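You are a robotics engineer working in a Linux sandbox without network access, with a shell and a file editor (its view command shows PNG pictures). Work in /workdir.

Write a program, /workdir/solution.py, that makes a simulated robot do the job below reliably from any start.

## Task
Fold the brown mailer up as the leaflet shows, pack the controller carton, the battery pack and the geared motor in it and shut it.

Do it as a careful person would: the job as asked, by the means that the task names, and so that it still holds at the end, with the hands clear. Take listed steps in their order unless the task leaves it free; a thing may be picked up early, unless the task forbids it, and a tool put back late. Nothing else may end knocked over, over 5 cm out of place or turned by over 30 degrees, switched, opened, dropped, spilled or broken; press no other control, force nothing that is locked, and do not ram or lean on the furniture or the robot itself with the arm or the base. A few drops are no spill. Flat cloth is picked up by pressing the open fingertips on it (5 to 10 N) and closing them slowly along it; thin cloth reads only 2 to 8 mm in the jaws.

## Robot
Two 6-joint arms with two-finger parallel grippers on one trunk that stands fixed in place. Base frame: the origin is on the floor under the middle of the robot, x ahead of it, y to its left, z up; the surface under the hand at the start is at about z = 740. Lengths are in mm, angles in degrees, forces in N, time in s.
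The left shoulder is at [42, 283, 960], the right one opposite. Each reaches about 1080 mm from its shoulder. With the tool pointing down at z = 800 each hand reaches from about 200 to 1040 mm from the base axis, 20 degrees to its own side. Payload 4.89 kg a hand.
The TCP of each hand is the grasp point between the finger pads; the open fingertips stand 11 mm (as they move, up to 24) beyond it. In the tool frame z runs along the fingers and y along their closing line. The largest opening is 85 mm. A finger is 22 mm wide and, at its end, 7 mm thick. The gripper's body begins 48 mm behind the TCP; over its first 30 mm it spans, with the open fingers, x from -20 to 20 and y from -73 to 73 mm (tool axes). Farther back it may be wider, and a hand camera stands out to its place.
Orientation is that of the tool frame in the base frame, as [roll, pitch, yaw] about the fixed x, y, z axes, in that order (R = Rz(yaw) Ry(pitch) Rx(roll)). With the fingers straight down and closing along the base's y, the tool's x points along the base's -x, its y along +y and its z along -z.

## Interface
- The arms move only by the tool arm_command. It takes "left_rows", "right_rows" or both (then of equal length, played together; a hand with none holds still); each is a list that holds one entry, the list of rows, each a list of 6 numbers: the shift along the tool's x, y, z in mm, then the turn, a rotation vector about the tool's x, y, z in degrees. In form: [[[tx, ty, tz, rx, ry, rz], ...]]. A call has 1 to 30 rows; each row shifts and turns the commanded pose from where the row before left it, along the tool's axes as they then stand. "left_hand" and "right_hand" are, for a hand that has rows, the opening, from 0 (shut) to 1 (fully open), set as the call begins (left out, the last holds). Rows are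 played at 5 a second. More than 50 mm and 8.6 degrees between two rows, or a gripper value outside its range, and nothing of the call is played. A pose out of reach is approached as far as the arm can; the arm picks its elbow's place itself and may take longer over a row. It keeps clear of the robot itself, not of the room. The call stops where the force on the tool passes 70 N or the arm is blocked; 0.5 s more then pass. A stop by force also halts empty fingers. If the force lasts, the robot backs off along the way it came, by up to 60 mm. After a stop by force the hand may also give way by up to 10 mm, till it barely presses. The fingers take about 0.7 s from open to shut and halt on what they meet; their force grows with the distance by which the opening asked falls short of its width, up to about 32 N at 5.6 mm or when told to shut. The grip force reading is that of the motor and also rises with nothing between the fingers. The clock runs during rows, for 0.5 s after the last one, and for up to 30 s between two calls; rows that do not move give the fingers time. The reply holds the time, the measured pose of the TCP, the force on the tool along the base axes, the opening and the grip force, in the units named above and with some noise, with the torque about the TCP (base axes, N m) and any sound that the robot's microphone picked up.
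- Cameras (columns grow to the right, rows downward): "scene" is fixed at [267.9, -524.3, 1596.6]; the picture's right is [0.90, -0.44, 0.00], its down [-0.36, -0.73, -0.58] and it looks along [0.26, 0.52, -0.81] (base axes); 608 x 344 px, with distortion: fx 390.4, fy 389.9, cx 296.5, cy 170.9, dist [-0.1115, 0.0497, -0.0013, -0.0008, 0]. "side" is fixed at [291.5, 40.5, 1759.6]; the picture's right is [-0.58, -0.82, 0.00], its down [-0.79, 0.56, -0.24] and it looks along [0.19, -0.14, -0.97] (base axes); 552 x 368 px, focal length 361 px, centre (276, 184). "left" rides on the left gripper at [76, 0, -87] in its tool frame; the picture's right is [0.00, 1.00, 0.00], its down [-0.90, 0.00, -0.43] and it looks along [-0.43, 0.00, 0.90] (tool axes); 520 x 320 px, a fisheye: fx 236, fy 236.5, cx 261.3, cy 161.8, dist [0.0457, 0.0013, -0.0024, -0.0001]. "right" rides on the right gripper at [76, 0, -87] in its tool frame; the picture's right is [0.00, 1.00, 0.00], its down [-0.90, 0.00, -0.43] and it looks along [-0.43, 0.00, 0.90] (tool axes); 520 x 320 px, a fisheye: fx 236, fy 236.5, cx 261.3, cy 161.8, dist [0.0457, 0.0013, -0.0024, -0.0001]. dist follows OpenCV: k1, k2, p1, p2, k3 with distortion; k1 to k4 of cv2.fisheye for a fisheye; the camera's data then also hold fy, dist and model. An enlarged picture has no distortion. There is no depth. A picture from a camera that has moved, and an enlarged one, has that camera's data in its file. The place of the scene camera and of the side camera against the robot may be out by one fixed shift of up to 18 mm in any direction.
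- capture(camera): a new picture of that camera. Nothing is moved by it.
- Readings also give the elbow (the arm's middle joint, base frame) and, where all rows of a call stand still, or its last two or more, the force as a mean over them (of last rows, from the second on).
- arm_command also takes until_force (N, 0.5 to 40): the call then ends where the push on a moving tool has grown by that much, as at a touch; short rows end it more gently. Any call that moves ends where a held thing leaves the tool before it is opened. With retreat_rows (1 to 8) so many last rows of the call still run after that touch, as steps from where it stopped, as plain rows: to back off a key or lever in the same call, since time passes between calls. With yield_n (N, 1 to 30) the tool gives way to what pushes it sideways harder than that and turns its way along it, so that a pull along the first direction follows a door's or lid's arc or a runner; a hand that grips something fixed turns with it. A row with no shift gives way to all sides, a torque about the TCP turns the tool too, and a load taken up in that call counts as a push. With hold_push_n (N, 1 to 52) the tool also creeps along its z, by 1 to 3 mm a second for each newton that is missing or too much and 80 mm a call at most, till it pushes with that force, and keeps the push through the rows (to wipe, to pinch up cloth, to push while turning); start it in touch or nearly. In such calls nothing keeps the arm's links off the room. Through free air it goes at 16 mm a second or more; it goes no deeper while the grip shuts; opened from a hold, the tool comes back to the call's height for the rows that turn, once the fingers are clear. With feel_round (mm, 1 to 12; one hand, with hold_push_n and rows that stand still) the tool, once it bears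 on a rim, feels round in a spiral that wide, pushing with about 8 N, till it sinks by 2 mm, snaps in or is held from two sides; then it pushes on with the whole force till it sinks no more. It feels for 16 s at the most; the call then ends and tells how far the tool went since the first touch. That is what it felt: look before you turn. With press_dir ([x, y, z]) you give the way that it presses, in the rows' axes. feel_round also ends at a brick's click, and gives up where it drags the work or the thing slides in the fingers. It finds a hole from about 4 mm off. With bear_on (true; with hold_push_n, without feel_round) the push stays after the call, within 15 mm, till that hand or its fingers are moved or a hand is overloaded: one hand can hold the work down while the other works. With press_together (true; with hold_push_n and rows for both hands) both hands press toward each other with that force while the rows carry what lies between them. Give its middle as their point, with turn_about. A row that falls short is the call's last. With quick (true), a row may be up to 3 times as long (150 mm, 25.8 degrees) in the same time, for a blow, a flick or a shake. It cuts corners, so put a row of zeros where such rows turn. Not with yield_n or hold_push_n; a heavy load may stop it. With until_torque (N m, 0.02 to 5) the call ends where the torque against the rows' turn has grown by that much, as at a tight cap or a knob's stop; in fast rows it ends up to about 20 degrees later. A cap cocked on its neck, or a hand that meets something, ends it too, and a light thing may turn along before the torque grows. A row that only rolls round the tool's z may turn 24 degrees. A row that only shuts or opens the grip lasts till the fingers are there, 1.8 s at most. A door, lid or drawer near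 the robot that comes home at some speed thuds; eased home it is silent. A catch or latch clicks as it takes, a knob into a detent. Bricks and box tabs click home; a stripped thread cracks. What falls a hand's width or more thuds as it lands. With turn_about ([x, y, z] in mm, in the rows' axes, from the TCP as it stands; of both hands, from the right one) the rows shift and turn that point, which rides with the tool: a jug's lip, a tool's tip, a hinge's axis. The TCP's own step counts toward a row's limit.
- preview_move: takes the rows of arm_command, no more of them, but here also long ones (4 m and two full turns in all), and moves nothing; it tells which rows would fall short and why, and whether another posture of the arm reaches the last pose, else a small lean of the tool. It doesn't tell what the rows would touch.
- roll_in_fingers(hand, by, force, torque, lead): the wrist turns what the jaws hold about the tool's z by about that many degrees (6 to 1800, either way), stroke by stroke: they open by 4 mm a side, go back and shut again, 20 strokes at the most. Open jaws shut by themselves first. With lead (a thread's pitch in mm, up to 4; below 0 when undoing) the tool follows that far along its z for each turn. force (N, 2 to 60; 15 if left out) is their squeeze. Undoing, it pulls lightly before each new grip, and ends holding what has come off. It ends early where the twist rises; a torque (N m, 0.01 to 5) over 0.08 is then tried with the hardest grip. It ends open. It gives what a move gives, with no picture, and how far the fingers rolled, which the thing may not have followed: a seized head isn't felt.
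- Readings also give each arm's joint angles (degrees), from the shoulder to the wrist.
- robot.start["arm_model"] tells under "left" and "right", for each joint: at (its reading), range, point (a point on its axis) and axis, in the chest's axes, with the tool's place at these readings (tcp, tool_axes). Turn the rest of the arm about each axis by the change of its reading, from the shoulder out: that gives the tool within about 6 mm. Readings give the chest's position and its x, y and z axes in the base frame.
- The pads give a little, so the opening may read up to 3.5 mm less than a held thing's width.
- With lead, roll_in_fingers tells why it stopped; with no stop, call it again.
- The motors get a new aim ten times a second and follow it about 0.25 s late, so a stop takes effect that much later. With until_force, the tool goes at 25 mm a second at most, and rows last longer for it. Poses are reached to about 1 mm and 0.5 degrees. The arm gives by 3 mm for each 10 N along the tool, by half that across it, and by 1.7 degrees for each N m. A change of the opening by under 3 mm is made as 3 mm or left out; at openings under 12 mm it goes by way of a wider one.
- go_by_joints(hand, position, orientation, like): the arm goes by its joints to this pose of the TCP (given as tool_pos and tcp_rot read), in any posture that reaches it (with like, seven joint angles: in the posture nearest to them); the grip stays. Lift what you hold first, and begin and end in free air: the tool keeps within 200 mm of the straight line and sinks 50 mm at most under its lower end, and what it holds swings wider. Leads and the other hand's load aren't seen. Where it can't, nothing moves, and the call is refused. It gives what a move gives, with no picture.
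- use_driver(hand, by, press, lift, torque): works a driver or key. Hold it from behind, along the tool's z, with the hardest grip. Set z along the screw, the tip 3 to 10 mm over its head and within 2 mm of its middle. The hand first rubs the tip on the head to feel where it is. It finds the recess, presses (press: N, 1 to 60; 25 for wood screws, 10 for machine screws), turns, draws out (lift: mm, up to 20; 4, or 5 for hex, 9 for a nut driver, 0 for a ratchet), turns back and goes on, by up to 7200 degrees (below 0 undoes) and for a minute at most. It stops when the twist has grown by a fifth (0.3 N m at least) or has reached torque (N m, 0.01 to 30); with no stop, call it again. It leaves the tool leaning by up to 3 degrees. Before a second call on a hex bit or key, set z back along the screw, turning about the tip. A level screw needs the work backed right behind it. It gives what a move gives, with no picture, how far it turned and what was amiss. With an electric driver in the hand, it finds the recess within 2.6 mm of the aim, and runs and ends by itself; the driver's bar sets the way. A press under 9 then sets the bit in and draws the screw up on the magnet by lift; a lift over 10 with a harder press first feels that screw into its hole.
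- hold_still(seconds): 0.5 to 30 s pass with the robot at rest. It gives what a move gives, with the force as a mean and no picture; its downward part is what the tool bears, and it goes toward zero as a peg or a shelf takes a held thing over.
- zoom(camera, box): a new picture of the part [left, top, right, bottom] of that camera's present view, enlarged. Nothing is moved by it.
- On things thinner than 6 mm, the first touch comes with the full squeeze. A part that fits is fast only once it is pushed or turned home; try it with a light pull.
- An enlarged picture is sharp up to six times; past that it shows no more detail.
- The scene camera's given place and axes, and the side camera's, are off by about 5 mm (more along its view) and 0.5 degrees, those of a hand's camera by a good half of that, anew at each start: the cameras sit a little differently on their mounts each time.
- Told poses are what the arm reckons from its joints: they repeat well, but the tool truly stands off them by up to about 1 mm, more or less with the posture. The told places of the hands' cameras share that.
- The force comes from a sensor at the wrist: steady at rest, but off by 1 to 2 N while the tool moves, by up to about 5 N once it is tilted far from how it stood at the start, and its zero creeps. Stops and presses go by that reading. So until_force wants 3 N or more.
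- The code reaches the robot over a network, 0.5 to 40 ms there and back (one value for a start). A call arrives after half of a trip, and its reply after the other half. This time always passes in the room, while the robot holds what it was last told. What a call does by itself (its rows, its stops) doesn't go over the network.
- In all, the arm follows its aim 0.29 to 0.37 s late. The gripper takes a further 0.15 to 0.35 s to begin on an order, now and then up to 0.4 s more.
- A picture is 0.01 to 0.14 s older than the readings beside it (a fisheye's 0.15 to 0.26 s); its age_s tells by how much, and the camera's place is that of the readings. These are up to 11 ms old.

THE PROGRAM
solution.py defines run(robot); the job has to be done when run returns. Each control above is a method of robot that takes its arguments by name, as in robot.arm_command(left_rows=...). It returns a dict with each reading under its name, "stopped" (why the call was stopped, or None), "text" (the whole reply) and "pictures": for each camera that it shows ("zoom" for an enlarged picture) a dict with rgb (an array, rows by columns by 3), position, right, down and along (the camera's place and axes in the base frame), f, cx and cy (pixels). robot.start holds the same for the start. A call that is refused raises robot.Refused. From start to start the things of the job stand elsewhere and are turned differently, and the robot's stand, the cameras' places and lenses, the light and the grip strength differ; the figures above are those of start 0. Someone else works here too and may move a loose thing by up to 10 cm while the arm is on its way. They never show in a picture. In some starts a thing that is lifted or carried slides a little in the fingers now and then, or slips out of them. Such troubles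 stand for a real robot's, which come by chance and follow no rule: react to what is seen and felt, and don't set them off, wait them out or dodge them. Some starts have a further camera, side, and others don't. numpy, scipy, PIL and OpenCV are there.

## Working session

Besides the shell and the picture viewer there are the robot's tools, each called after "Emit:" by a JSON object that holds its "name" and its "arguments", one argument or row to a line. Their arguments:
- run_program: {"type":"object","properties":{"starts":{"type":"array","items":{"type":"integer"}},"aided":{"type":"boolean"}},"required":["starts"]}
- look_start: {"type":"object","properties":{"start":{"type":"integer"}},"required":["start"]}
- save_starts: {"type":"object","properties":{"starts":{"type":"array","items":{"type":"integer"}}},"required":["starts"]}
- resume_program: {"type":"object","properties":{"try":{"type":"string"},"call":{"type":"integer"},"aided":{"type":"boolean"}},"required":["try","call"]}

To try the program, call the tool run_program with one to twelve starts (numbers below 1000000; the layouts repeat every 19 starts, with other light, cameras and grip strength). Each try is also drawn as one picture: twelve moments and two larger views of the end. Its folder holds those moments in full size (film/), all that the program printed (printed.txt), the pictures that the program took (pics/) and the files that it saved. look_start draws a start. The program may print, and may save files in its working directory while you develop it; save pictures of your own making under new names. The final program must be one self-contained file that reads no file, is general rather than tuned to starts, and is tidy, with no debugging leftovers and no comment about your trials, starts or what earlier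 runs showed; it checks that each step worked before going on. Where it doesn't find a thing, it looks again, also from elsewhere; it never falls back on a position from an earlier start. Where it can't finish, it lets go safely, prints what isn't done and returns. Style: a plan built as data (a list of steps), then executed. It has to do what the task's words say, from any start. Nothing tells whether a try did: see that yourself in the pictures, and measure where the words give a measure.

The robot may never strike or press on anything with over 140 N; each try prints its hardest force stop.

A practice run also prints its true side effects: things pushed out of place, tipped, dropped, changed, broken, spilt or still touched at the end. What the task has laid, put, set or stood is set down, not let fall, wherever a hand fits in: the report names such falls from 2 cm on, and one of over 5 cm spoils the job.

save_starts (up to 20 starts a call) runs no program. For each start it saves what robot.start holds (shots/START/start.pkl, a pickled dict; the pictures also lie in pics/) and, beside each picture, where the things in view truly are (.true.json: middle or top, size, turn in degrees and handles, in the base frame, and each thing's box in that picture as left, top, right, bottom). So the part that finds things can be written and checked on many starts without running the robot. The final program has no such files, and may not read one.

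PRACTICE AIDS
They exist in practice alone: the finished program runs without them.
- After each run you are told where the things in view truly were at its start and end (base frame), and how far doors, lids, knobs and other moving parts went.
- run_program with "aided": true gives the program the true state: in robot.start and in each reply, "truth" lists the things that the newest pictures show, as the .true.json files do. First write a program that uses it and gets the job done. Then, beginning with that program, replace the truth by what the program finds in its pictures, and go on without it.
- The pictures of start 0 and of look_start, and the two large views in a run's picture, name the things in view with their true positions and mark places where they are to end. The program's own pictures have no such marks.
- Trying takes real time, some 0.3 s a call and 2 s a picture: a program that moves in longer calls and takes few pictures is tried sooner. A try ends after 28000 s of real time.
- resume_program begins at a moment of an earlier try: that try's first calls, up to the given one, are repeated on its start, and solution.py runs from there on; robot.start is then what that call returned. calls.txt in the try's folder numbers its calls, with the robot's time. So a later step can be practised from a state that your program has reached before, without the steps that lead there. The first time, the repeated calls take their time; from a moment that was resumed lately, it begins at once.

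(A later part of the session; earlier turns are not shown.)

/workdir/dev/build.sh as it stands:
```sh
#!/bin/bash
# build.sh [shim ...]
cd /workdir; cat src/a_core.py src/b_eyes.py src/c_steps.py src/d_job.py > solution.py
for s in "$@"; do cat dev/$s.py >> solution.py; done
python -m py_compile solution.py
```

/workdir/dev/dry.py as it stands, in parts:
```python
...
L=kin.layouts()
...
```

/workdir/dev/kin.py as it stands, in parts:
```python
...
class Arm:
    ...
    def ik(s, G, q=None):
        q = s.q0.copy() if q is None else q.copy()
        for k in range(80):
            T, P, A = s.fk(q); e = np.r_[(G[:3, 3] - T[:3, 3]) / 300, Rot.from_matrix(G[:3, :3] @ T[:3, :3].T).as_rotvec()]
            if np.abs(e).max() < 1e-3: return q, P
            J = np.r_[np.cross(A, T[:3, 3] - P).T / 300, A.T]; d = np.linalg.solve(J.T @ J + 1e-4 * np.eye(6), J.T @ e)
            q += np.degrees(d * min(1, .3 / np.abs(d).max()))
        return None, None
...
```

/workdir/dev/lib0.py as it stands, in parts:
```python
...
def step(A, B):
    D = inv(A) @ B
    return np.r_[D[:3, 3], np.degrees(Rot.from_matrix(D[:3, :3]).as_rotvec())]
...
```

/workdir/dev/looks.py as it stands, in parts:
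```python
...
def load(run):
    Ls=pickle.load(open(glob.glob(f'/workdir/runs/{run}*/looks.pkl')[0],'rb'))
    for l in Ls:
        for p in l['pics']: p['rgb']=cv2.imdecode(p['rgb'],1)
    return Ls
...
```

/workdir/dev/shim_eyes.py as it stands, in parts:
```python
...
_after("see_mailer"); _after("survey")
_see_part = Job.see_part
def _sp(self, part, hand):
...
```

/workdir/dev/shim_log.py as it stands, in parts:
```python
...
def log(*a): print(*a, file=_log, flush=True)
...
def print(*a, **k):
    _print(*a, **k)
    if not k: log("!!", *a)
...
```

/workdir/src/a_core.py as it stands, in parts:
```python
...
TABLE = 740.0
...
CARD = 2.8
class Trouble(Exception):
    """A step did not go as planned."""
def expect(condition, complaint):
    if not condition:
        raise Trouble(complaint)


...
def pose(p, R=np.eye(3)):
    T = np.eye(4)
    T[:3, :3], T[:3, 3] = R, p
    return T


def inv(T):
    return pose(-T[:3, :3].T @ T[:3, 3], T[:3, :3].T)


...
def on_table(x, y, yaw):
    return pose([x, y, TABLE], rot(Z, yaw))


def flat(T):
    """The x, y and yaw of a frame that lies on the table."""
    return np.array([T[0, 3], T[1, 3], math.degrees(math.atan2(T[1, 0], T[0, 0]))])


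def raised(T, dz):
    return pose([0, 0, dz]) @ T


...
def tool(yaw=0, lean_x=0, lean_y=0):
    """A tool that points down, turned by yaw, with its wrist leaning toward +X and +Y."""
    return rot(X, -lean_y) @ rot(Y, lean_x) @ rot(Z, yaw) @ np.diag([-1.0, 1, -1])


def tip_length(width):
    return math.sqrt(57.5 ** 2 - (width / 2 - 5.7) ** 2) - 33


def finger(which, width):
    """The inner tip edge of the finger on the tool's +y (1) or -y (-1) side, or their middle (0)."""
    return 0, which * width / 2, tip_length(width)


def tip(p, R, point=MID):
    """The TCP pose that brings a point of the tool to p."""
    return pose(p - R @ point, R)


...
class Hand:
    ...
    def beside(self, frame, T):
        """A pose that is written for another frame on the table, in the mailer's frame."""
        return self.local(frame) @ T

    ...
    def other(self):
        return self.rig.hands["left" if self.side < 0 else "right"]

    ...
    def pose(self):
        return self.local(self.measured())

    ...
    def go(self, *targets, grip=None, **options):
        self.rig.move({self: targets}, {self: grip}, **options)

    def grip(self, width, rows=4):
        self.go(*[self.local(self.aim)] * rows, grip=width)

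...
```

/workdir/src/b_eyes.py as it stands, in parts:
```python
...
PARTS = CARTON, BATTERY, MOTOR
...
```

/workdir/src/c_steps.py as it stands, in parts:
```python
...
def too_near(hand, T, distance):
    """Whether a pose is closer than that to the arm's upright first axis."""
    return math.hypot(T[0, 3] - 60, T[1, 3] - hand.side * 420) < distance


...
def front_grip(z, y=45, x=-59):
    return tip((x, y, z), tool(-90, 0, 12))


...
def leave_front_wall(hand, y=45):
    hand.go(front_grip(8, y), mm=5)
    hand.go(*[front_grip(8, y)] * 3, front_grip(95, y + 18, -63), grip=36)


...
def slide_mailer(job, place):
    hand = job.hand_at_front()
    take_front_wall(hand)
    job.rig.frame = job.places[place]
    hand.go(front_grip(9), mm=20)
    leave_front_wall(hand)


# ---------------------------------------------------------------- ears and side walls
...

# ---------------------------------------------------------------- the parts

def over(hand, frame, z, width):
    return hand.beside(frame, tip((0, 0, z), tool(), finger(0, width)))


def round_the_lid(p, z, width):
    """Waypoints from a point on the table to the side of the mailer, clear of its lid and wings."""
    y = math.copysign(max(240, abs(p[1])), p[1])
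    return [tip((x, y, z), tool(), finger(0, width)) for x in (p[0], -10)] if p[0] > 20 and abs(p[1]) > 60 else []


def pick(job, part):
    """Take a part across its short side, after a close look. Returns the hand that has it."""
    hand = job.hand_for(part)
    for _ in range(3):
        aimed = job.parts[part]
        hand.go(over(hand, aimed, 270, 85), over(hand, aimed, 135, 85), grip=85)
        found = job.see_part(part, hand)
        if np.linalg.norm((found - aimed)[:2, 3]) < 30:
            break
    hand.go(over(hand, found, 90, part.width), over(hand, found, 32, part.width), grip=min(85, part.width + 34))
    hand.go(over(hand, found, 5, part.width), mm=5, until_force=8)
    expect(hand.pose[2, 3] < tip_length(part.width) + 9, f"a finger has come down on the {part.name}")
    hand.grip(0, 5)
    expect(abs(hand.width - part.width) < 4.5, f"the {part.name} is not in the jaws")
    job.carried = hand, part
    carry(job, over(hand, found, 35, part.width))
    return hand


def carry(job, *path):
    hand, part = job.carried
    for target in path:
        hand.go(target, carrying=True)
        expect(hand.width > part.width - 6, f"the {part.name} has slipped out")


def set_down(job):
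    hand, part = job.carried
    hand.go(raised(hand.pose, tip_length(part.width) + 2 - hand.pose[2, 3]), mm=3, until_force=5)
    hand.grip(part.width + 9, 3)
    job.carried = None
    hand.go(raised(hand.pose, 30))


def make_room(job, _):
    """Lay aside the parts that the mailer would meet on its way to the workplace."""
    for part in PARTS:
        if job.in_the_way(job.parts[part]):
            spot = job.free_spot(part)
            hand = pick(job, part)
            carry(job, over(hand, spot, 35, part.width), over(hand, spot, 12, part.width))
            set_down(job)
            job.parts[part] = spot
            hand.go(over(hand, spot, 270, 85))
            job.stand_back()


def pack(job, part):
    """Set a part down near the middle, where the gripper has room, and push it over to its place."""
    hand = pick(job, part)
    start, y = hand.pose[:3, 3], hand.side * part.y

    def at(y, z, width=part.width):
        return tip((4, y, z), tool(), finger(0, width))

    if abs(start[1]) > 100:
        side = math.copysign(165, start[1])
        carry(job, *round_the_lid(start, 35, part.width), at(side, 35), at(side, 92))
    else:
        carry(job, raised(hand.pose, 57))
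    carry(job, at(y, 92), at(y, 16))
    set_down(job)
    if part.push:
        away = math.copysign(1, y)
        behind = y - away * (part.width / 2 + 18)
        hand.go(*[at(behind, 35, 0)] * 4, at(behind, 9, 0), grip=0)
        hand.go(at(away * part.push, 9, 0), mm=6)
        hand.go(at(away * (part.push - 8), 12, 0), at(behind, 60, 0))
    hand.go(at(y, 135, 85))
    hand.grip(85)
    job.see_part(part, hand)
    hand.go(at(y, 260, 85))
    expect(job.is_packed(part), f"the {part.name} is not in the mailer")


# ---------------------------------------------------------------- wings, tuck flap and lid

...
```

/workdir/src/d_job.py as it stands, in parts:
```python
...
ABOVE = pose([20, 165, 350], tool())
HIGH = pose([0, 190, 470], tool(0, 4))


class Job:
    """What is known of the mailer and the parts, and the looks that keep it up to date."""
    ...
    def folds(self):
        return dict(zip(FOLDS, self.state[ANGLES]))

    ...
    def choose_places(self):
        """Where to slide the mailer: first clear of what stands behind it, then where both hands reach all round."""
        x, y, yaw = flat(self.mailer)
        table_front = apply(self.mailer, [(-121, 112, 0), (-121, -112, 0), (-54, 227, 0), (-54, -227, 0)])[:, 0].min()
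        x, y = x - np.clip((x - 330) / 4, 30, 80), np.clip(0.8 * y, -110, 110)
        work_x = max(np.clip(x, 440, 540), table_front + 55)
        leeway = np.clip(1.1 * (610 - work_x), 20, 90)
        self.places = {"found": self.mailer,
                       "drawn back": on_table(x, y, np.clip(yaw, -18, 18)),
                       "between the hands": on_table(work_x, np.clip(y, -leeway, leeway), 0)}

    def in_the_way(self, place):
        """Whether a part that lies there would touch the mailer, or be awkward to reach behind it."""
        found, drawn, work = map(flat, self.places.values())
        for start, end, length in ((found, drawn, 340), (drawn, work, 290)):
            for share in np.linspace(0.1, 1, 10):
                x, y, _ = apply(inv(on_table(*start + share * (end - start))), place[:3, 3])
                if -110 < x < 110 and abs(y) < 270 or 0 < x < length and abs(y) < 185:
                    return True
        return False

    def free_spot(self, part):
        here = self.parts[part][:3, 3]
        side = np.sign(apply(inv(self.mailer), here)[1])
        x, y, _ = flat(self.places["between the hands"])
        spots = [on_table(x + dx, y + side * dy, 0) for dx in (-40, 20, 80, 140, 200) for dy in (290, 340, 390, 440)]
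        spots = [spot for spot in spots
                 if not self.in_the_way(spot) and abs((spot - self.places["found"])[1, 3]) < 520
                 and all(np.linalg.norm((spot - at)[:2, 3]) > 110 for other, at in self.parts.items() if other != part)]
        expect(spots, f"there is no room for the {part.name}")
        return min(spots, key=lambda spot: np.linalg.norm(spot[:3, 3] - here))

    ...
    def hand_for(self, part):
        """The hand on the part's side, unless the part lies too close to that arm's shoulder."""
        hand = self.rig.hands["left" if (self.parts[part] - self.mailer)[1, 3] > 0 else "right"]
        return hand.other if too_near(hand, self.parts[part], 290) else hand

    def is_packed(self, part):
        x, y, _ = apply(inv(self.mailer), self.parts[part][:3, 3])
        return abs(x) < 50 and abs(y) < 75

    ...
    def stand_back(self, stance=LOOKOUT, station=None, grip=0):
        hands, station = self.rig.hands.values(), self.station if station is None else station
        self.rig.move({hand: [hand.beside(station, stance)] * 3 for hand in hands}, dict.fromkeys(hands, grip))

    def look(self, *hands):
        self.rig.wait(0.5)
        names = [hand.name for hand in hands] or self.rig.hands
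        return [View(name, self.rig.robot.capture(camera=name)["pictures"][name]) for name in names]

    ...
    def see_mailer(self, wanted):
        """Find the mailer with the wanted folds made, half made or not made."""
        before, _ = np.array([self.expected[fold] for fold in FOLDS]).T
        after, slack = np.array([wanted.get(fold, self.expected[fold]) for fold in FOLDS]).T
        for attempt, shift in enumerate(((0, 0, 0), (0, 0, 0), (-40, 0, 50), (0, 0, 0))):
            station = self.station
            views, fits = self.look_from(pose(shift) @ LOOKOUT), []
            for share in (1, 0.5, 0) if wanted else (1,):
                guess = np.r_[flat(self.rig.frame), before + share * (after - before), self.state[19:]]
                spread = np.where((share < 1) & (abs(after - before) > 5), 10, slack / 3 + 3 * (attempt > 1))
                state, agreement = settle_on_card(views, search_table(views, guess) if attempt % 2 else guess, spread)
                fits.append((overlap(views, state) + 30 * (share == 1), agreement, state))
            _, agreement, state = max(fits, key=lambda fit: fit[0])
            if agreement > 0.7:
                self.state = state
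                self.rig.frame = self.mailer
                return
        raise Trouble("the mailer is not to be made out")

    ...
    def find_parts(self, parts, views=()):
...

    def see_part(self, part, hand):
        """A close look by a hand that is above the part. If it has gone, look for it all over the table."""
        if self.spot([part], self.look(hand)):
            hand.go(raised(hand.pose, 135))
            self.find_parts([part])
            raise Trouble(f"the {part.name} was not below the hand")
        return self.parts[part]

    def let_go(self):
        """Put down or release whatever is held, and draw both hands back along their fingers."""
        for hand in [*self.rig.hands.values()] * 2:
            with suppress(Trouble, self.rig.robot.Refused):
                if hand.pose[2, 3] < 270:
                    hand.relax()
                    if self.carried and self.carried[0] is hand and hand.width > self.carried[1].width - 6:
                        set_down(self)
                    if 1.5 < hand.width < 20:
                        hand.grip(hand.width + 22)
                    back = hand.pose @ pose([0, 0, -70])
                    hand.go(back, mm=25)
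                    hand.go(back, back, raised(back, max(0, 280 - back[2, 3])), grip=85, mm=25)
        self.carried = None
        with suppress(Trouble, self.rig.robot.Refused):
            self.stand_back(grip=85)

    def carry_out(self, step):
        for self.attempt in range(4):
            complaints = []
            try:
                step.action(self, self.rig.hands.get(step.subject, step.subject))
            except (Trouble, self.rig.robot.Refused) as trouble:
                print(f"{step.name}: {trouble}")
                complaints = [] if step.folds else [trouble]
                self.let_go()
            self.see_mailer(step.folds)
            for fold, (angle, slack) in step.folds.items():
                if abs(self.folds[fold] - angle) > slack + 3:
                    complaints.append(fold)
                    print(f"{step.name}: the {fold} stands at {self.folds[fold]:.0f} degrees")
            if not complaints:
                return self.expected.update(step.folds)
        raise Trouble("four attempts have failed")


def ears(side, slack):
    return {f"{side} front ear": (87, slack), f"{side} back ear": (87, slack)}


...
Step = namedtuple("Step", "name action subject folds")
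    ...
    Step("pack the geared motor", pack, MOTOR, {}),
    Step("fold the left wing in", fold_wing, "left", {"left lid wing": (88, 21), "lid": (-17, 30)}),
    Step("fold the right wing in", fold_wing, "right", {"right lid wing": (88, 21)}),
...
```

```bash
cd /workdir && awk '/^== fold the front/,/^== clear/' runs/063_start24/log.txt | cut -c1-260 | head -40; echo;  awk '/^== pack the geared/,0' runs/063_start20/log.txt | head -8 | cut -c1-620; head -3 runs/063_start20/log.txt | cut -c1-300;  grep -n "seen" runs/063_start20/log.txt | cut -c1-60
```

```text
== fold the front wall up
16 fold_front_wall:520 R(34,22,67) w0.0 | 
17 fold_front_wall:521 R(35,21,14) w0.0 | 
19 fold_front_wall:522 R(35,21,8) e0,0,11 F-2,2,28 w0.0 | 
21 fold_front_wall:524 L(-130,40,170) w0.0 r(35,21,8) e0,0,11 F-3,2,29 w0.0 | 
22 lift_flap:491 L(-141,-28,70) w0.0 r(35,21,8) e0,0,11 F-3,1,28 w0.0 | 
23 lift_flap:492 L(-140,-27,6) w0.0 r(35,21,8) e0,0,11 F-3,2,28 w0.0 | 
24 lift_flap:493 L(-139,-27,-0) F-1,1,3 w0.0 r(35,21,8) e0,0,11 F-2,2,28 w0.0 | 
26 lift_flap:496 L(-134,-27,-0) e-2,1,1 F-6,-0,5 w0.0 r(35,21,8) e0,0,11 F-2,2,28 w0.0 | 
27 lift_flap:496 L(-134,-27,0) e-5,1,1 F-14,1,7 w0.0 r(35,21,8) e0,0,11 F-2,2,28 w0.0 | 
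28 lift_flap:503 L(-133,-26,4) e-35,1,-48 w0.0 |  @3,2,-0 t0 stopped in row 2 (right hand): the force on the tool passed its limit at 70 N (the reading
!! fold the front wall up: stopped in row 2 (right hand): the force on the tool passed its limit at 70 N (the readings are from after the stop); the commanded pose is now the measured one
29 let_go:1104 L(-133,-27,4) w0.0 |  @3,2,-0 t0
30 let_go:1110 L(-130,-27,74) w0.0 |  @3,2,-0 t0
33 let_go:1111 L(-129,-27,270) w85.3 |  @3,2,-0 t0
34 let_go:1104 R(36,21,9) w0.0 |  @3,2,-0 t0
36 let_go:1110 R(35,62,65) w0.0 |  @3,2,-0 t0
39 let_go:1111 R(35,70,270) w85.3 |  @3,2,-0 t0
42 stand_back:1026 L(-67,153,322) w85.3 R(111,124,321) w85.3 |  @3,2,-0 t0
44 stand_back:1026 L(-65,149,310) w0.0 R(108,120,309) w0.0 |  @3,2,-0 t0
   seen [407.1  17.3 -32.8] fw=4 lfe=-3 ERR [-0.4 -1.1  0.2] 
!! fold the front wall up: the front wall stands at 4 degrees
48 fold_front_wall:520 R(35,29,65) w0.0 | 
49 fold_front_wall:521 R(35,29,13) w0.0 | 
51 fold_front_wall:522 R(35,29,8) e-0,-1,11 F-3,2,31 w0.0 | 
53 fold_front_wall:524 L(-130,40,170) w0.0 r(35,29,8) e-0,-1,11 F-3,2,30 w0.0 | 
55 lift_flap:491 L(-140,-27,70) w0.0 r(35,29,8) e-0,-1,11 F-3,2,30 w0.0 | 
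56 lift_flap:492 L(-141,-26,7) w0.0 r(35,29,8) e-0,-1,11 F-4,2,31 w0.0 | 
57 lift_flap:493 L(-138,-27,0) w0.0 r(35,29,8) e-0,-1,11 F-3,2,30 w0.0 | 
59 lift_flap:496 L(-134,-27,0) e-2,1,1 F-6,-1,2 w0.0 r(35,29,8) e-0,-1,11 F-3,2,30 w0.0 | 
60 lift_flap:496 L(-134,-27,0) e-5,1,1 F-13,1,4 w0.0 r(35,29,8) e-0,-1,11 F-2,2,30 w0.0 | 
61 lift_flap:503 L(-100,-26,55) e-3,1,3 F-11,2,12 w0.0 r(36,29,8) e1,-1,11 F1,3,30 w0.0 | fw=60 @3,1,-0 t0
62 lift_flap:505 L(-139,-27,69) w0.0 r(36,29,8) e1,-1,11 F1,3,30 w0.0 | fw=26 @3,1,-0 t0
65 fold_front_wall:533 L(-35,-27,33) e-1,0,2 F-6,0,5 w0.0 r(36,29,8) e1,-1,11 F1,3,30 w0.0 | fw=137 lfe=-4 rfe=-4 @3,1,-0 t0
72 fold_front_wall:536 L(-111,-27,151) w0.0 r(37,29,8) e1,-1,11 F1,4,30 w0.0 | fw=80 rfe=-1 @3,1,-0 t0
74 fold_front_wall:537 R(34,120,175) w0.0 | lfe=-1 @2,1,-0 t0
77 stand_back:1026 L(-67,147,311) w0.0 R(106,122,309) w0.0 |  @2,1,-0 t0
   seen [407.9  16.8 -32.9] fw=80 ERR [-0.8 -0.7  0.1] 
== clear the way

== pack the geared motor
500 pick:768 R(-116,-206,285) e40,137,150 w85.2 |  @-2,-0,0 t0 right hand out of reach, approached as far as the arm can: row 11 (row 11: the arm would meet the other arm; short by 29.0 mm and 4.0 degrees) head pan, tilt: [-3.7, 60.9]
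!! pack the geared motor: a pose is out of reach
503 stand_back:1026 L(-2,165,322) e-2,-0,-1 w85.2 R(-0,165,323) w85.2 |  @-2,-0,0 t0 head pan, tilt: [-3.7, 60.9]
505 stand_back:1026 L(-2,160,309) e-2,-0,-1 w0.0 R(-0,160,311) w0.0 |  @-2,-0,0 t0 head pan, tilt: [-3.7, 60.9]
   seen [453.   27.   -0.3] bw=89 fw=90 lbe=87 lfe=87 liw=86 low=90 lwt=93 l=-27 rbe=87 rfe=87 riw=86 row=90 rwt=93 ERR [ 2.   0.  -0.3] 
509 pick:768 R(-114,-205,284) e42,137,149 w85.2 |  @-2,-0,0 t0 right hand out of reach, approached as far as the arm can: row 11 (row 11: the arm would meet the other arm; short by 30.0 mm and 4.0 degrees) head pan, tilt: [-3.7, 60.9]
!! pack the geared motor: a pose is out of reach
2 stand_back:1026 L(429,190,445) w0.0 R(428,190,446) w0.0 |  @333,34,20 t0 head pan, tilt: [-3.7, 60.9]
6 stand_back:1026 L(165,115,325) w0.0 R(53,195,326) w0.0 |  @0,2,0 t0 head pan, tilt: [-3.7, 60.9]
11 stand_back:1026 L(145,118,310) w0.0 R(37,184,311) w0.0 |  @0,2,0 t0 head pan, tilt: [-3.7, 60.9]
5:   seen [334.4  34.2  20.2]  ERR [ 1.4 -0.3  0.2]  [ 0.6 -
23:   seen [337.3  35.1  19.9] fw=79 ERR [ 1.3 -0.4 -0.1] 
39:   seen [337.1  34.9  19.9] fw=79 ERR [ 1.  -0.5 -0.1] 
48:   seen [304.5  26.4  18.1] fw=79 ERR [ 0.3 -0.7  0.1] 
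79:   seen [304.5  26.9  18.6] bw=74 fw=79 l=12 ERR [ 0.5 -0
88:   seen [440.9  28.    0.3] bw=72 fw=79 l=12 ERR [0.9 0. 
103:   seen [442.4  28.8   0.7] bw=69 fw=80 l=11 rbe=89 rfe=
118:   seen [444.1  28.4   0.6] bw=69 fw=80 lbe=87 lfe=87 l=
133:   seen [446.   27.8   0.7] bw=68 fw=80 lbe=87 lfe=87 lo
176:   seen [448.4  28.1  -0.4] bw=86 fw=88 lbe=87 lfe=87 li
202:   seen [452.7  26.8  -0.2] bw=89 fw=90 lbe=87 lfe=87 li
225:   seen [453.   26.9  -0.2] bw=89 fw=90 lbe=87 lfe=87 li
250:   seen [453.   27.   -0.2] bw=89 fw=90 lbe=87 lfe=87 li
256:   seen [453.   27.   -0.3] bw=89 fw=90 lbe=87 lfe=87 li
261:   seen [453.   26.9  -0.2] bw=89 fw=90 lbe=87 lfe=87 li
266:   seen [452.7  26.8  -0.3] bw=89 fw=90 lbe=87 lfe=87 li
271:   seen [452.7  27.   -0.2] bw=89 fw=90 lbe=87 lfe=87 li
```

```bash
cd /workdir && grep -h -o "passed its limit at [0-9]* N" runs/*/log.txt runs/*/printed.txt 2>/dev/null | sort | uniq -c; grep -B3 "passed its limit" runs/061_start35/log.txt runs/060_start35/log.txt runs/062_start35/log.txt | cut -c1-230 | head -40; head -20 runs/063_start24/calls.txt | cut -c1-200
```

```text
     23 passed its limit at 70 N
      1 passed its limit at 71 N
      1 passed its limit at 72 N
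runs/061_start35/log.txt-28 lift_flap:492 l(32,22,9) e-0,1,10 F-4,1,32 w0.0 R(-140,-27,7) w0.0 | 
runs/061_start35/log.txt-29 lift_flap:493 l(32,22,9) e-0,1,10 F-4,1,32 w0.0 R(-139,-27,-0) w0.0 | 
runs/061_start35/log.txt-30 lift_flap:496 l(32,22,9) e-0,1,10 F-3,1,31 w0.0 R(-134,-27,0) e-2,0,1 F-5,-0,1 w0.0 | 
runs/061_start35/log.txt:32 lift_flap:496 R(-133,-28,0) e-3,-0,1 w0.0 |  @4,-1,0 t0 stopped in row 2 (left hand): the force on the tool passed its limit at 70 N (the readings
runs/061_start35/log.txt:!! fold the front wall up: stopped in row 2 (left hand): the force on the tool passed its limit at 70 N (the readings are from after the stop); the commanded pose is now the measured one
--
runs/061_start35/log.txt-62 lift_flap:493 l(31,21,9) e-1,-0,10 F-3,2,34 w0.0 R(-139,-26,-0) w0.0 | 
runs/061_start35/log.txt-64 lift_flap:496 l(31,21,9) e-1,-0,10 F-3,1,34 w0.0 R(-134,-26,-0) e-2,1,1 w0.0 | 
runs/061_start35/log.txt-65 lift_flap:496 l(31,21,9) e-1,-0,10 F-3,1,34 w0.0 R(-134,-26,0) e-5,1,1 F-13,1,6 w0.0 | 
runs/061_start35/log.txt:66 lift_flap:503 R(-129,-25,23) e-31,2,-29 w0.0 | fw=3 @4,-1,1 t0 stopped in row 3 (left hand): the force on the tool passed its limit at 70 N (the readings
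runs/061_start35/log.txt:!! fold the front wall up: stopped in row 3 (left hand): the force on the tool passed its limit at 70 N (the readings are from after the stop); the commanded pose is now the measured one
--
runs/061_start35/log.txt-96 lift_flap:493 l(33,22,9) e1,0,10 F-3,2,34 w0.0 R(-138,-27,-0) w0.0 | 
runs/061_start35/log.txt-97 lift_flap:496 l(33,22,9) e1,0,10 F-3,1,34 w0.0 R(-134,-27,-0) e-2,-0,1 F-4,0,4 w0.0 | 
runs/061_start35/log.txt-98 lift_flap:496 l(33,22,9) e1,0,10 F-2,2,34 w0.0 R(-134,-27,0) e-5,-0,1 F-13,1,6 w0.0 | 
runs/061_start35/log.txt:99 lift_flap:503 l(35,24,9) e2,2,10 F4,3,11 w0.0 R(-134,-28,0) e-36,-0,-52 w0.0 | fw=5 @4,1,1 t0 stopped in row 2 (left hand): the force on the tool passed its limit at 70 N (the readings
runs/061_start35/log.txt:!! fold the front wall up: stopped in row 2 (left hand): the force on the tool passed its limit at 70 N (the readings are from after the stop); the commanded pose is now the measured one
--
runs/062_start35/log.txt-23 run:1272 L(32,21,9) e-0,-1,10 F-5,1,31 w0.0 | 
runs/062_start35/log.txt-26 run:1273 l(32,21,9) e-0,-1,10 F-5,1,32 w0.0 R(-141,-27,9) e0,1,3 w0.0 | 
runs/062_start35/log.txt-27 run:1275 l(32,21,9) e-0,-1,10 F-5,1,32 w0.0 R(-139,-27,2) e-0,-0,3 w0.0 | 
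runs/062_start35/log.txt:29 run:1275 R(-132,-28,3) e-5,-1,3 w0.0 |  @5,0,0 t0 stopped in row 7 (left hand): the force on the tool passed its limit at 70 N (the readings
runs/062_start35/log.txt:!! rot 0 stopped in row 7 (left hand): the force on the tool passed its limit at 70 N (th
1 2.8 s arm_command
2 3.9 s hold_still
3 3.9 s capture
4 3.9 s capture
5 6.2 s arm_command
6 7.2 s hold_still
7 7.2 s capture
8 7.3 s capture
9 10.7 s arm_command
10 11.8 s hold_still
11 11.8 s capture
12 11.8 s capture
13 13.3 s arm_command
14 15.8 s arm_command
15 17.0 s arm_command
16 18.6 s arm_command
17 20.8 s arm_command
18 22.2 s arm_command
19 23.4 s arm_command
20 24.4 s arm_command
```

```bash
cd /workdir && cat dev/dry4.py; ls dev; python - <<'E'
import pickle,json,glob
import numpy as np
s=pickle.load(open('shots/0/start.pkl','rb'))
print(s['arm_model']['left'])
for k in range(19):
    T={}
    for f in glob.glob(f'shots/{k}/pics/*.true.json'):
        d=json.load(open(f))
        for t in (d if isinstance(d,list) else d.get('things',d)):
            T[t['name']]=t
    print(k,' '.join(f"{n.split()[-1]}({t['centre'][0]:.0f},{t['centre'][1]:.0f},{t.get('yaw',0):.0f})" for n,t in T.items() if n in('brown mailer','controller carton','battery pack','geared motor') or not n.startswith('brown')))
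E
```

```text
"""Continuous kinematic dry run of the whole plan."""
from dry import *
kin.rot=rot
def whole(i,M,T,s,plan=PLAN):
    rb=Fake(s); j=Job(rb); j.state[:3]=flat(M); j.rig.frame=M; j.choose_places()
    j.parts={p:on_table(*T[p.name]['centre'][:2],(T[p.name]['yaw']+90)%180-90) for p in PARTS}; j.see_part=lambda p,h:j.parts[p]
    A={h:kin.Arm(s,h) for h in('left','right')}; q={h:A[h].q0.copy() for h in A}; out=[]
    def check(name):
        lo={h:np.full(6,999.) for h in A}; hi={h:np.full(6,-999.) for h in A}
        for h,P in rb.log:
            r,_=A[h].ik(P,q[h])
            if r is None: out.append(f'{name}/{h[0]}:IK'); continue
            q[h]=r; lo[h]=np.minimum(lo[h],r); hi[h]=np.maximum(hi[h],r)
        rb.log.clear()
        for h in A:
            for k in range(6):
                m=(18 if k in(4,5) else 6)
                if lo[h][k]<A[h].rng[k,0]+m: out.append(f'{name}/{h[0]}{k+1}:{lo[h][k]:.0f}')
                if hi[h][k]>A[h].rng[k,1]-m: out.append(f'{name}/{h[0]}{k+1}:{hi[h][k]:.0f}')
    j.stand_back(HIGH,on_table(430,0,0)); j.stand_back(HIGH,on_table(620,0,0)); j.stand_back(ABOVE); j.stand_back(); check('survey')
    for n,st in enumerate(plan):
        st.action(j,j.rig.hands.get(st.subject,st.subject) if isinstance(st.subject,str) else st.subject); j.stand_back()
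        j.state[:3]=flat(j.rig.frame)
        for f,(a,_) in st.folds.items(): j.state[3+FOLDS.index(f)]=a
        check(str(n))
    print(i,flat(M).round(),*sorted(set(out),key=out.index),flush=True)
if __name__=='__main__':
    for i in map(int,sys.argv[1:]): whole(i,*L[i])
D.pkl
build.sh
dry.py
dry2.py
dry3.py
dry4.py
e1.py
e10.py
e11.py
e12.py
e13.py
e14.py
e15.py
e16.py
e17.py
e18.py
e19.py
e2.py
e20.py
e21.py
e22.py
e23.py
e24.py
e25.py
e26.py
e27.py
e28.py
e29.py
e3.py
e30.py
e31.py
e32.py
e33.py
e34.py
e35.py
e4.py
e5.py
e6.py
e7.py
e8.py
e9.py
geo.py
kin.py
lib0.py
lib1.py
looks.py
ortho.py
p1.py
p2.py
p3.py
p4.py
p5.py
p6.py
p7.py
rep.sh
sheet.py
shim_eyes.py
shim_log.py
shim_resume.py
shim_truth.py
t1.py
t2.py
t3.py
t4.py
t5.py
t6.py
t7.py
x.py
{'at': [7.41, -0.02, 0.0, 107.14, 107.15, 90.02, 7.43], 'range': [[-170.0, 170.0], [-95.0, 112.0], [0.0, 0.0], [2.0, 164.0], [-66.0, 273.0], [-170.0, 170.0], [-175.0, 175.0]], 'point': [[60.0, 420.0, 0.0], [42.2, 283.2, 0.0], [42.2, 283.2, 0.0], [59.0, 413.1, 425.0], [430.5, 364.8, 309.6], [414.1, 238.8, 309.6], [513.3, 226.0, 209.6]], 'axis': [[0.0, 0.0, -1.0], [0.1289, 0.9917, 0.0], [0.0, 0.0, 0.0], [0.1289, 0.9917, 0.0], [-0.1289, -0.9917, 0.0], [0.9917, -0.1289, 0.0003], [-0.0004, -0.0003, 1.0]], 'slides': [False, False, False, False, False, False, False], 'tcp': [513.3, 226.0, 67.5], 'tool_axes': [[-1.0, -0.0004, -0.0004], [-0.0004, 1.0, 0.0003], [0.0004, 0.0003, -1.0]]}
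0 mailer(381,-74,-90) carton(560,-345,126) pack(342,295,-75) motor(551,264,178) leaflet(833,-64,-90)
1 mailer(333,34,-70) carton(425,-404,143) pack(593,305,-45) motor(298,370,-154) leaflet(780,31,-92)
2 mailer(572,-88,-75) carton(687,-424,-174) pack(575,381,36) motor(817,127,99)
3 mailer(387,27,-78) carton(409,-316,-175) pack(375,324,152) motor(430,424,-87) leaflet(849,-28,-89)
4 mailer(507,-258,-47) carton(551,-496,153) pack(558,174,162) motor(470,61,29)
5 mailer(405,19,-122) carton(357,-307,88) pack(468,294,-126) motor(611,153,-133)
6 mailer(403,-55,-74) carton(661,-280,69) pack(556,349,-87) motor(498,256,-46) leaflet(842,-5,-90)
7 mailer(402,-89,-103) carton(449,-416,145) pack(577,175,39) motor(388,215,41) leaflet(835,-126,-86)
8 mailer(682,34,-74) carton(602,-367,120) pack(763,278,5) motor(669,390,-176)
9 mailer(445,-110,-115) carton(371,-379,160) pack(547,248,-10) motor(329,126,154)
10 mailer(399,136,-105) carton(377,-255,48) pack(646,402,61) motor(354,442,58) leaflet(833,66,-87)
11 mailer(424,11,-113) carton(644,-244,-69) pack(317,243,3) motor(670,229,-97) leaflet(835,-30,-90)
12 mailer(373,-113,-114) carton(409,-372,76) pack(298,218,-87) motor(463,233,22) leaflet(787,-83,-88)
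13 mailer(378,-56,-69) carton(379,-414,74) pack(477,333,-98) motor(493,209,-83) leaflet(834,-61,-95)
14 mailer(481,49,-126) carton(640,-241,-90) pack(524,345,177) motor(618,357,171) leaflet(899,-30,-90)
15 mailer(401,-99,-88) carton(532,-337,23) pack(644,274,14) motor(453,297,12) leaflet(833,-112,-94)
16 mailer(326,4,-79) carton(531,-316,46) pack(575,194,-70) motor(594,318,18) leaflet(785,-73,-93)
17 mailer(360,31,-108) carton(416,-311,142) pack(534,185,161) motor(345,326,52) leaflet(783,-32,-92)
18 mailer(385,22,-96) carton(288,-405,-59) pack(252,204,89) motor(421,338,-106) leaflet(787,-77,-94)
```

```bash
cd /workdir/dev && cat kin.py; head -30 dry.py; cat > t8.py <<'E'
from dry import *
kin.rot=rot
s=L[0][2]; A=kin.Arm(s,'left')
for z in (5,35,90,135,200,270):
    o=[]
    for r in range(320,120,-20):
        q=A.q0.copy()
        ok=True
        for rr in np.linspace(450,r,8):
            P=tip((60+rr,400,TABLE+z),tool(),finger(0,50)); q2,_=A.ik(P,q)
            if q2 is None: ok=False;break
            q=q2
        o.append(f"{r}:"+(f"{q[1]:.0f},{q[2]:.0f}" if ok else '-'))
    print(z,*o)
E
python t8.py
```

```text
from lib0 import *
import json, glob
def layouts():
    L = {}
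    for i in range(19):
        s = pickle.load(open(f'/workdir/shots/{i}/start.pkl', 'rb')); T = {}
        for f in glob.glob(f'/workdir/shots/{i}/pics/*.true.json'):
            d = json.load(open(f)); d = d if isinstance(d, list) else d.get('things', d)
            for t in d: T[t['name']] = t
        m = T['brown mailer']; L[i] = (pose([*m['centre'][:2], 740], rot(Z, m['yaw'] + 90)), T, s)
    return L
class Arm:
    def __init__(s, start, h):
        m = start['arm_model'][h]; s.idx = [0, 1, 3, 4, 5, 6]
        s.q0 = np.array(m['at'])[s.idx]; s.ax = np.array(m['axis'])[s.idx]; s.pt = np.array(m['point'])[s.idx] + [0, 0, 960]
        s.rng = np.array(m['range'])[s.idx]; s.T0 = pose(np.array(m['tcp']) + [0, 0, 960], Rot.from_matrix(np.array(m['tool_axes']).T).as_matrix())
    def fk(s, q):
        T = np.eye(4); P = []; A = []
        for a, p, d in zip(s.ax, s.pt, q - s.q0):
            P.append((T @ np.r_[p, 1])[:3]); A.append(T[:3, :3] @ a)
            R = rot(a, d); T = T @ pose(p - R @ p, R)
        return T @ s.T0, np.array(P), np.array(A)
    def ik(s, G, q=None):
        q = s.q0.copy() if q is None else q.copy()
        for k in range(80):
            T, P, A = s.fk(q); e = np.r_[(G[:3, 3] - T[:3, 3]) / 300, Rot.from_matrix(G[:3, :3] @ T[:3, :3].T).as_rotvec()]
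            if np.abs(e).max() < 1e-3: return q, P
            J = np.r_[np.cross(A, T[:3, 3] - P).T / 300, A.T]; d = np.linalg.solve(J.T @ J + 1e-4 * np.eye(6), J.T @ e)
            q += np.degrees(d * min(1, .3 / np.abs(d).max()))
        return None, None
if __name__ == '__main__':
    for i, (M, T, s) in layouts().items():
        Mi = inv(M); f = lambda p: tuple(int(round(v)) for v in (Mi @ np.r_[p[:2], 740, 1])[:2]); yaw = math.degrees(math.atan2(M[1, 0], M[0, 0]))
        it = ' '.join(f"{n[:4]}{f(T[n]['centre'])}{(T[n]['yaw']-yaw+90)%180-90:+.0f}" for n in ('controller carton', 'battery pack', 'geared motor', 'leaflet') if n in T)
        print(i, M[:2, 3], f'{yaw:.0f}', 'L', f([60, 420]), 'R', f([60, -420]), it, 'side' in s['pictures'])
"""Kinematic dry run of the steps."""
import sys; sys.path.insert(0,'/workdir/dev')
import kin, numpy as np
G={}
exec(''.join(open(f'/workdir/src/{n}.py').read() for n in ('a_core','b_eyes','c_steps','d_job')),G)
globals().update({k:v for k,v in G.items() if not k.startswith('__')})
G['expect']=lambda *a:None
G['side_is_seated_']=G['side_is_seated']; G['side_is_seated']=lambda h:(G['side_is_seated_'](h),True)[1]
class Fake:
    def __init__(s,start):
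        s.start=dict(start); s.r=s.start; s.log=[]
        s.T={h:pose(start[h+'_tool_pos'],Rotation.from_euler('xyz',start[h+'_tcp_rot'],degrees=True).as_matrix()) for h in('left','right')}
    def arm_command(s,**o):
        r=dict(s.r,stopped=None,text='click')
        for h in('left','right'):
            for row in o.get(h+'_rows',[[]])[0]:
                s.T[h]=s.T[h]@pose(row[:3],rot(row[3:],1)); s.log.append((h,s.T[h]))
            r[h+'_tool_pos']=s.T[h][:3,3]; r[h+'_tcp_rot']=Rotation.from_matrix(s.T[h][:3,:3]).as_euler('xyz',degrees=True)
            if h+'_hand' in o: r[h+'_gripper_width']=o[h+'_hand']*85
        s.r=r; return r
    def hold_still(s,seconds): return s.r
L=kin.layouts()
import warnings; warnings.simplefilter('ignore')
def wrist(h,T):
    """Elbow angle by closed form."""
    sg=1 if h=='left' else -1
    W=T[:3,3]-T[:3,2]*242; d=(W-[60,sg*420,960])*[1,sg,1]; z=T[:3,2]*[1,sg,1]
    r=np.hypot(*d[:2])
    if r<135: return 179,0,W
    az=np.arctan2(d[1],d[0])+np.arcsin(134/r); u=np.array([np.cos(az),np.sin(az),0]); n=np.array([-np.sin(az),np.cos(az),0])
5 320:9,152 300:7,156 280:5,159 260:2,162 240:-1,165 220:-5,168 200:-11,171 180:-24,174 160:-57,175 140:-107,171
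35 320:1,151 300:-2,154 280:-5,157 260:-9,160 240:-14,163 220:-21,165 200:-31,168 180:-45,170 160:-68,170 140:-98,167
90 320:-11,147 300:-15,150 280:-19,152 260:-24,155 240:-30,157 220:-38,159 200:-47,160 180:-57,162 160:-71,162 140:-89,160
135 320:-18,143 300:-22,145 280:-26,147 260:-32,150 240:-37,151 220:-44,153 200:-51,154 180:-60,155 160:-70,155 140:-84,154
200 320:-24,136 300:-28,138 280:-32,140 260:-37,141 240:-42,143 220:-48,144 200:-54,145 180:-60,146 160:-68,146 140:-78,145
270 320:-27,127 300:-31,129 280:-35,130 260:-39,132 240:-43,133 220:-48,134 200:-53,135 180:-58,135 160:-64,135 140:-72,134
```

```bash
cd /workdir && ls runs/063_start20/film; python - <<'E'
import cv2,glob,numpy as np
f=sorted(glob.glob('runs/063_start20/film/*'))
a=[cv2.imread(x) for x in (f[0],f[-1])]
print([x.shape for x in a])
cv2.imwrite('pics/t.png',np.hstack([cv2.resize(x,(700,int(700*x.shape[0]/x.shape[1]))) for x in a]) if a[0].shape==a[1].shape else a[1])
E
```

```text
00_0s.png
01_23s.png
02_49s.png
03_79s.png
04_104s.png
05_132s.png
06_170s.png
07_218s.png
08_272s.png
09_354s.png
10_439s.png
11_538s.png
[(400, 640, 3), (400, 640, 3)]
```

View /workdir/runs/063_start20/film.png

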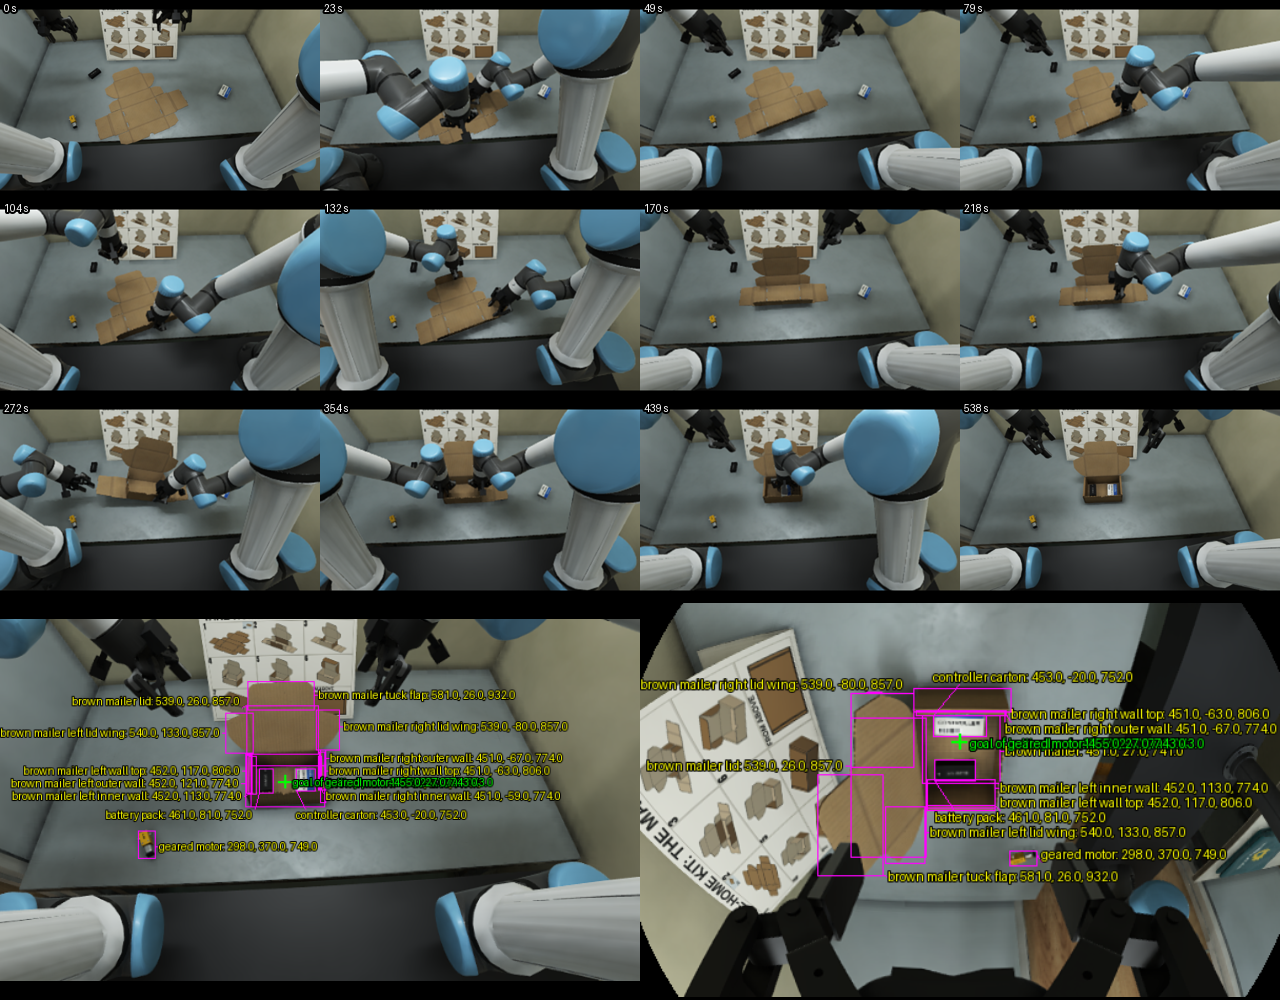

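```bash
cd /workdir && cp -r src /tmp/src_bak_063 && python - <<'E'
import re
def sub(f,a,b):
    s=open(f).read(); assert s.count(a)==1,(f,a,s.count(a)); open(f,'w').write(s.replace(a,b))
c='src/c_steps.py'; d='src/d_job.py'
s=open(c).read()
i=s.index('def pick(job, part):'); j=s.index('def carry(job')
s=s[:i]+'''def approach(job, part):
    """Bring a hand above a part, until a close look shows the part below it. Returns that hand."""
    for _ in range(4):
        hand, aimed = job.hand_for(part), job.parts[part]
        if hand.side * aimed[1, 3] < -150:
            hand.other.go(hand.other.beside(on_table(0, 0, 0), ASIDE))
        hand.go(over(hand, aimed, 270, 85), over(hand, aimed, 135, 85), grip=85)
        missing = job.spot([part], job.look(hand))
        if not missing and np.linalg.norm((job.parts[part] - aimed)[:2, 3]) < 30:
            return hand
        hand.go(over(hand, aimed, 270, 85))
        job.find_parts(missing)
    raise Trouble(f"the {part.name} is not below the hand")


def pick(job, hand, part):
    """Take a part across its short side."""
    def at(z):
        return over(hand, job.parts[part], z, part.width)

    hand.go(at(90), at(32), grip=min(85, part.width + 34))
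    hand.go(at(5), mm=5, until_force=8)
    expect(hand.pose[2, 3] < tip_length(part.width) + 9, f"a finger has come down on the {part.name}")
    hand.grip(0, 5)
    expect(abs(hand.width - part.width) < 4.5, f"the {part.name} is not in the jaws")
    job.carried = hand, part
    carry(job, at(35))


'''+s[j:]
i=s.index('def make_room(job, _):'); j=s.index('# ---------------------------------------------------------------- wings')
s=s[:i]+'''def make_room(job, _):
    """Lay aside the parts that the mailer would meet on its way to the workplace."""
    for part in PARTS:
        if job.in_the_way(job.parts[part]):
            hand = approach(job, part)
            spot = job.free_spot(part)
            pick(job, hand, part)
            carry(job, over(hand, spot, 35, part.width), over(hand, spot, 12, part.width))
            set_down(job)
            job.parts[part] = spot
            hand.go(over(hand, spot, 270, 85))
            job.stand_back()


def pack(job, part):
    """Set a part down near the middle, where the gripper has room, and push it over to its place."""
    def at(y, z, width=part.width):
        return tip((4, y, z), tool(), finger(0, width))

    hand = approach(job, part)
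    y = hand.side * part.y
    if not job.is_packed(part):
        pick(job, hand, part)
        start = hand.pose[:3, 3]
        if abs(start[1]) > 100:
            side = math.copysign(165, start[1])
            carry(job, *round_the_lid(start, 35, part.width), at(side, 35), at(side, 92))
        else:
            carry(job, raised(hand.pose, 57))
        carry(job, at(y, 92), at(y, 16))
        set_down(job)
        if part.push:
            away = math.copysign(1, y)
            behind = y - away * (part.width / 2 + 18)
            hand.go(*[at(behind, 35, 0)] * 4, at(behind, 9, 0), grip=0)
            hand.go(at(away * part.push, 9, 0), mm=6)
            hand.go(at(away * (part.push - 8), 12, 0), at(behind, 60, 0))
    hand.go(at(y, 135, 85))
    hand.grip(85)
    missing = job.spot([part], job.look(hand))
    hand.go(at(y, 260, 85))
    job.find_parts(missing)
    expect(job.is_packed(part), f"the {part.name} is not in the mailer")


def check_contents(job, _):
    job.find_parts(PARTS, job.look())
    for part in PARTS:
        if not job.is_packed(part):
            pack(job, part)


'''+s[j:]
s=s.replace('''# ---------------------------------------------------------------- the parts

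def over''','''# ---------------------------------------------------------------- the parts

ASIDE = pose([680, 430, 540], tool())


def over''')
open(c,'w').write(s)
sub(c,'''    hand.go(front_grip(9), mm=20)
    leave_front_wall(hand)
''','''    hand.go(front_grip(9), mm=20)
    expect(hand.width > CARD / 2, "the front wall has slipped out")
    leave_front_wall(hand)
''')
s=open(d).read()
i=s.index('    def see_part('); j=s.index('    def let_go(')
s=s[:i]+s[j:]
open(d,'w').write(s)
sub(d,"too_near(hand, self.parts[part], 290)","too_near(hand, self.parts[part], 270)")
sub(d,'''        self.places = {"found": self.mailer,
                       "drawn back"''','''        self.places = {"drawn back"''')
sub(d,"found, drawn, work = map(flat, self.places.values())","found, drawn, work = map(flat, (self.mailer, *self.places.values()))")
sub(d,'''abs((spot - self.places["found"])[1, 3]) < 520''','''abs((spot - self.mailer)[1, 3]) < 520''')
sub(d,"            station = self.station\n            views, fits","            views, fits")
s=open(d).read()
i=s.index('    def carry_out('); j=s.index('def ears(')
s=s[:i]+'''    def faults(self, step):
        """What the last look shows to be amiss after a step."""
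        faults = [f"the {fold} stands at {self.folds[fold]:.0f} degrees"
                  for fold, (angle, slack) in step.folds.items() if abs(self.folds[fold] - angle) > slack + 3]
        if step.subject in self.places and max(abs(flat(inv(self.places[step.subject]) @ self.mailer)) / (25, 25, 8)) > 1:
            faults.append("the mailer has not arrived")
        return faults

    def carry_out(self, step):
        """Try a step until it is seen to be done. Folds count as made when they stand, whatever happened on the way."""
        for self.attempt in range(ATTEMPTS):
            troubles = []
            try:
                step.action(self, self.rig.hands.get(step.subject, step.subject))
            except (Trouble, self.rig.robot.Refused) as trouble:
                troubles.append(trouble)
                self.let_go()
            self.see_mailer(step.folds)
            faults = self.faults(step)
            for complaint in troubles + faults:
                print(f"{step.name}: {complaint}")
            if not faults and (step.folds or not troubles):
                self.expected.update(step.folds)
                return
        raise Trouble(f"{ATTEMPTS} attempts have failed")


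'''+s[j:]
s=s.replace('''HIGH = pose([0, 190, 470], tool(0, 4))
''','''HIGH = pose([0, 190, 470], tool(0, 4))
ATTEMPTS = 5
''')
s=s.replace('''    Step("fold the left wing in"''','''    Step("check the contents", check_contents, None, {}),
    Step("fold the left wing in"''')
open(d,'w').write(s)
s=open('dev/shim_eyes.py').read()
i=s.index('_see_part = Job.see_part')
s=s[:i]+'''_spot = Job.spot
def _sp(self, parts, views):
    out = _spot(self, parts, views)
    for part in parts if views and sys._getframe(2).f_code.co_name != "survey" else []:
        if part in out: log("   part", part.name, "MISSING"); continue
        F = self.parts[part]; t = _T.get(part.name)
        log("   part", part.name, flat(inv(self.mailer) @ F).round(), *(["ERR", flat(inv(on_table(*t["centre"][:2], (t["yaw"] + 90) % 180 - 90)) @ F).round(), t["centre"][2], t["tilt"]] if t else []))
    return out
Job.spot = _sp
'''
open('dev/shim_eyes.py','w').write(s)
E
sed -i 's/j.see_part=lambda p,h:j.parts\[p\]/j.spot=lambda *a:[]; j.look=lambda *a:[]/' dev/dry4.py
cat > dev/rep.sh <<'E'
#!/bin/bash
# rep.sh run: troubles, end state and worst errors only
for d in /workdir/runs/$1*; do python - $d <<'P'
import sys,re
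d=sys.argv[1]; L=open(d+'/log.txt').read().split('\n'); n=0; o=[]; w=[0,0,0]; last=''; big=0
for l in L:
    if l.startswith('=='): n+=1
    elif l.startswith('!!'): o.append(f'[{n}] '+l[3:110])
    elif 'MISSING' in l: o.append(f'[{n}] '+l.strip())
    elif ' seen ' in l and 'ERR' in l:
        e=[abs(float(x)) for x in re.search(r'ERR \[(.*?)\]',l).group(1).split()]; w=[max(a,b) for a,b in zip(w,e)]; last=l
        x=[t for t in re.findall(r'(\w+)=(-?\d+)',l.split('ERR')[1]) if abs(int(t[1]))>8]
        if x: o.append(f'[{n}] err {x}')
parts=[re.sub(r' +',' ',l.split('ERR')[0].split('[')[1]).strip(' ]') for l in L if l.startswith('   part') and 'MISSING' not in l][-3:]
t=[l.split()[0] for l in L if re.match(r'\d+ ',l)][-1]
print('##',d.split('/')[-1],'t',t,'ERR',w,parts,*o,sep=' ' if len(o)<2 else '\n   ' if 0 else ' | ')
P
done
E
cd dev && python dry4.py 1 18 10 2>&1 | tail; cd .. && dev/build.sh shim_log shim_eyes
```

```text
1 [333.  34.  20.]
18 [385.  22.  -6.]
10 [399. 136. -15.]
```

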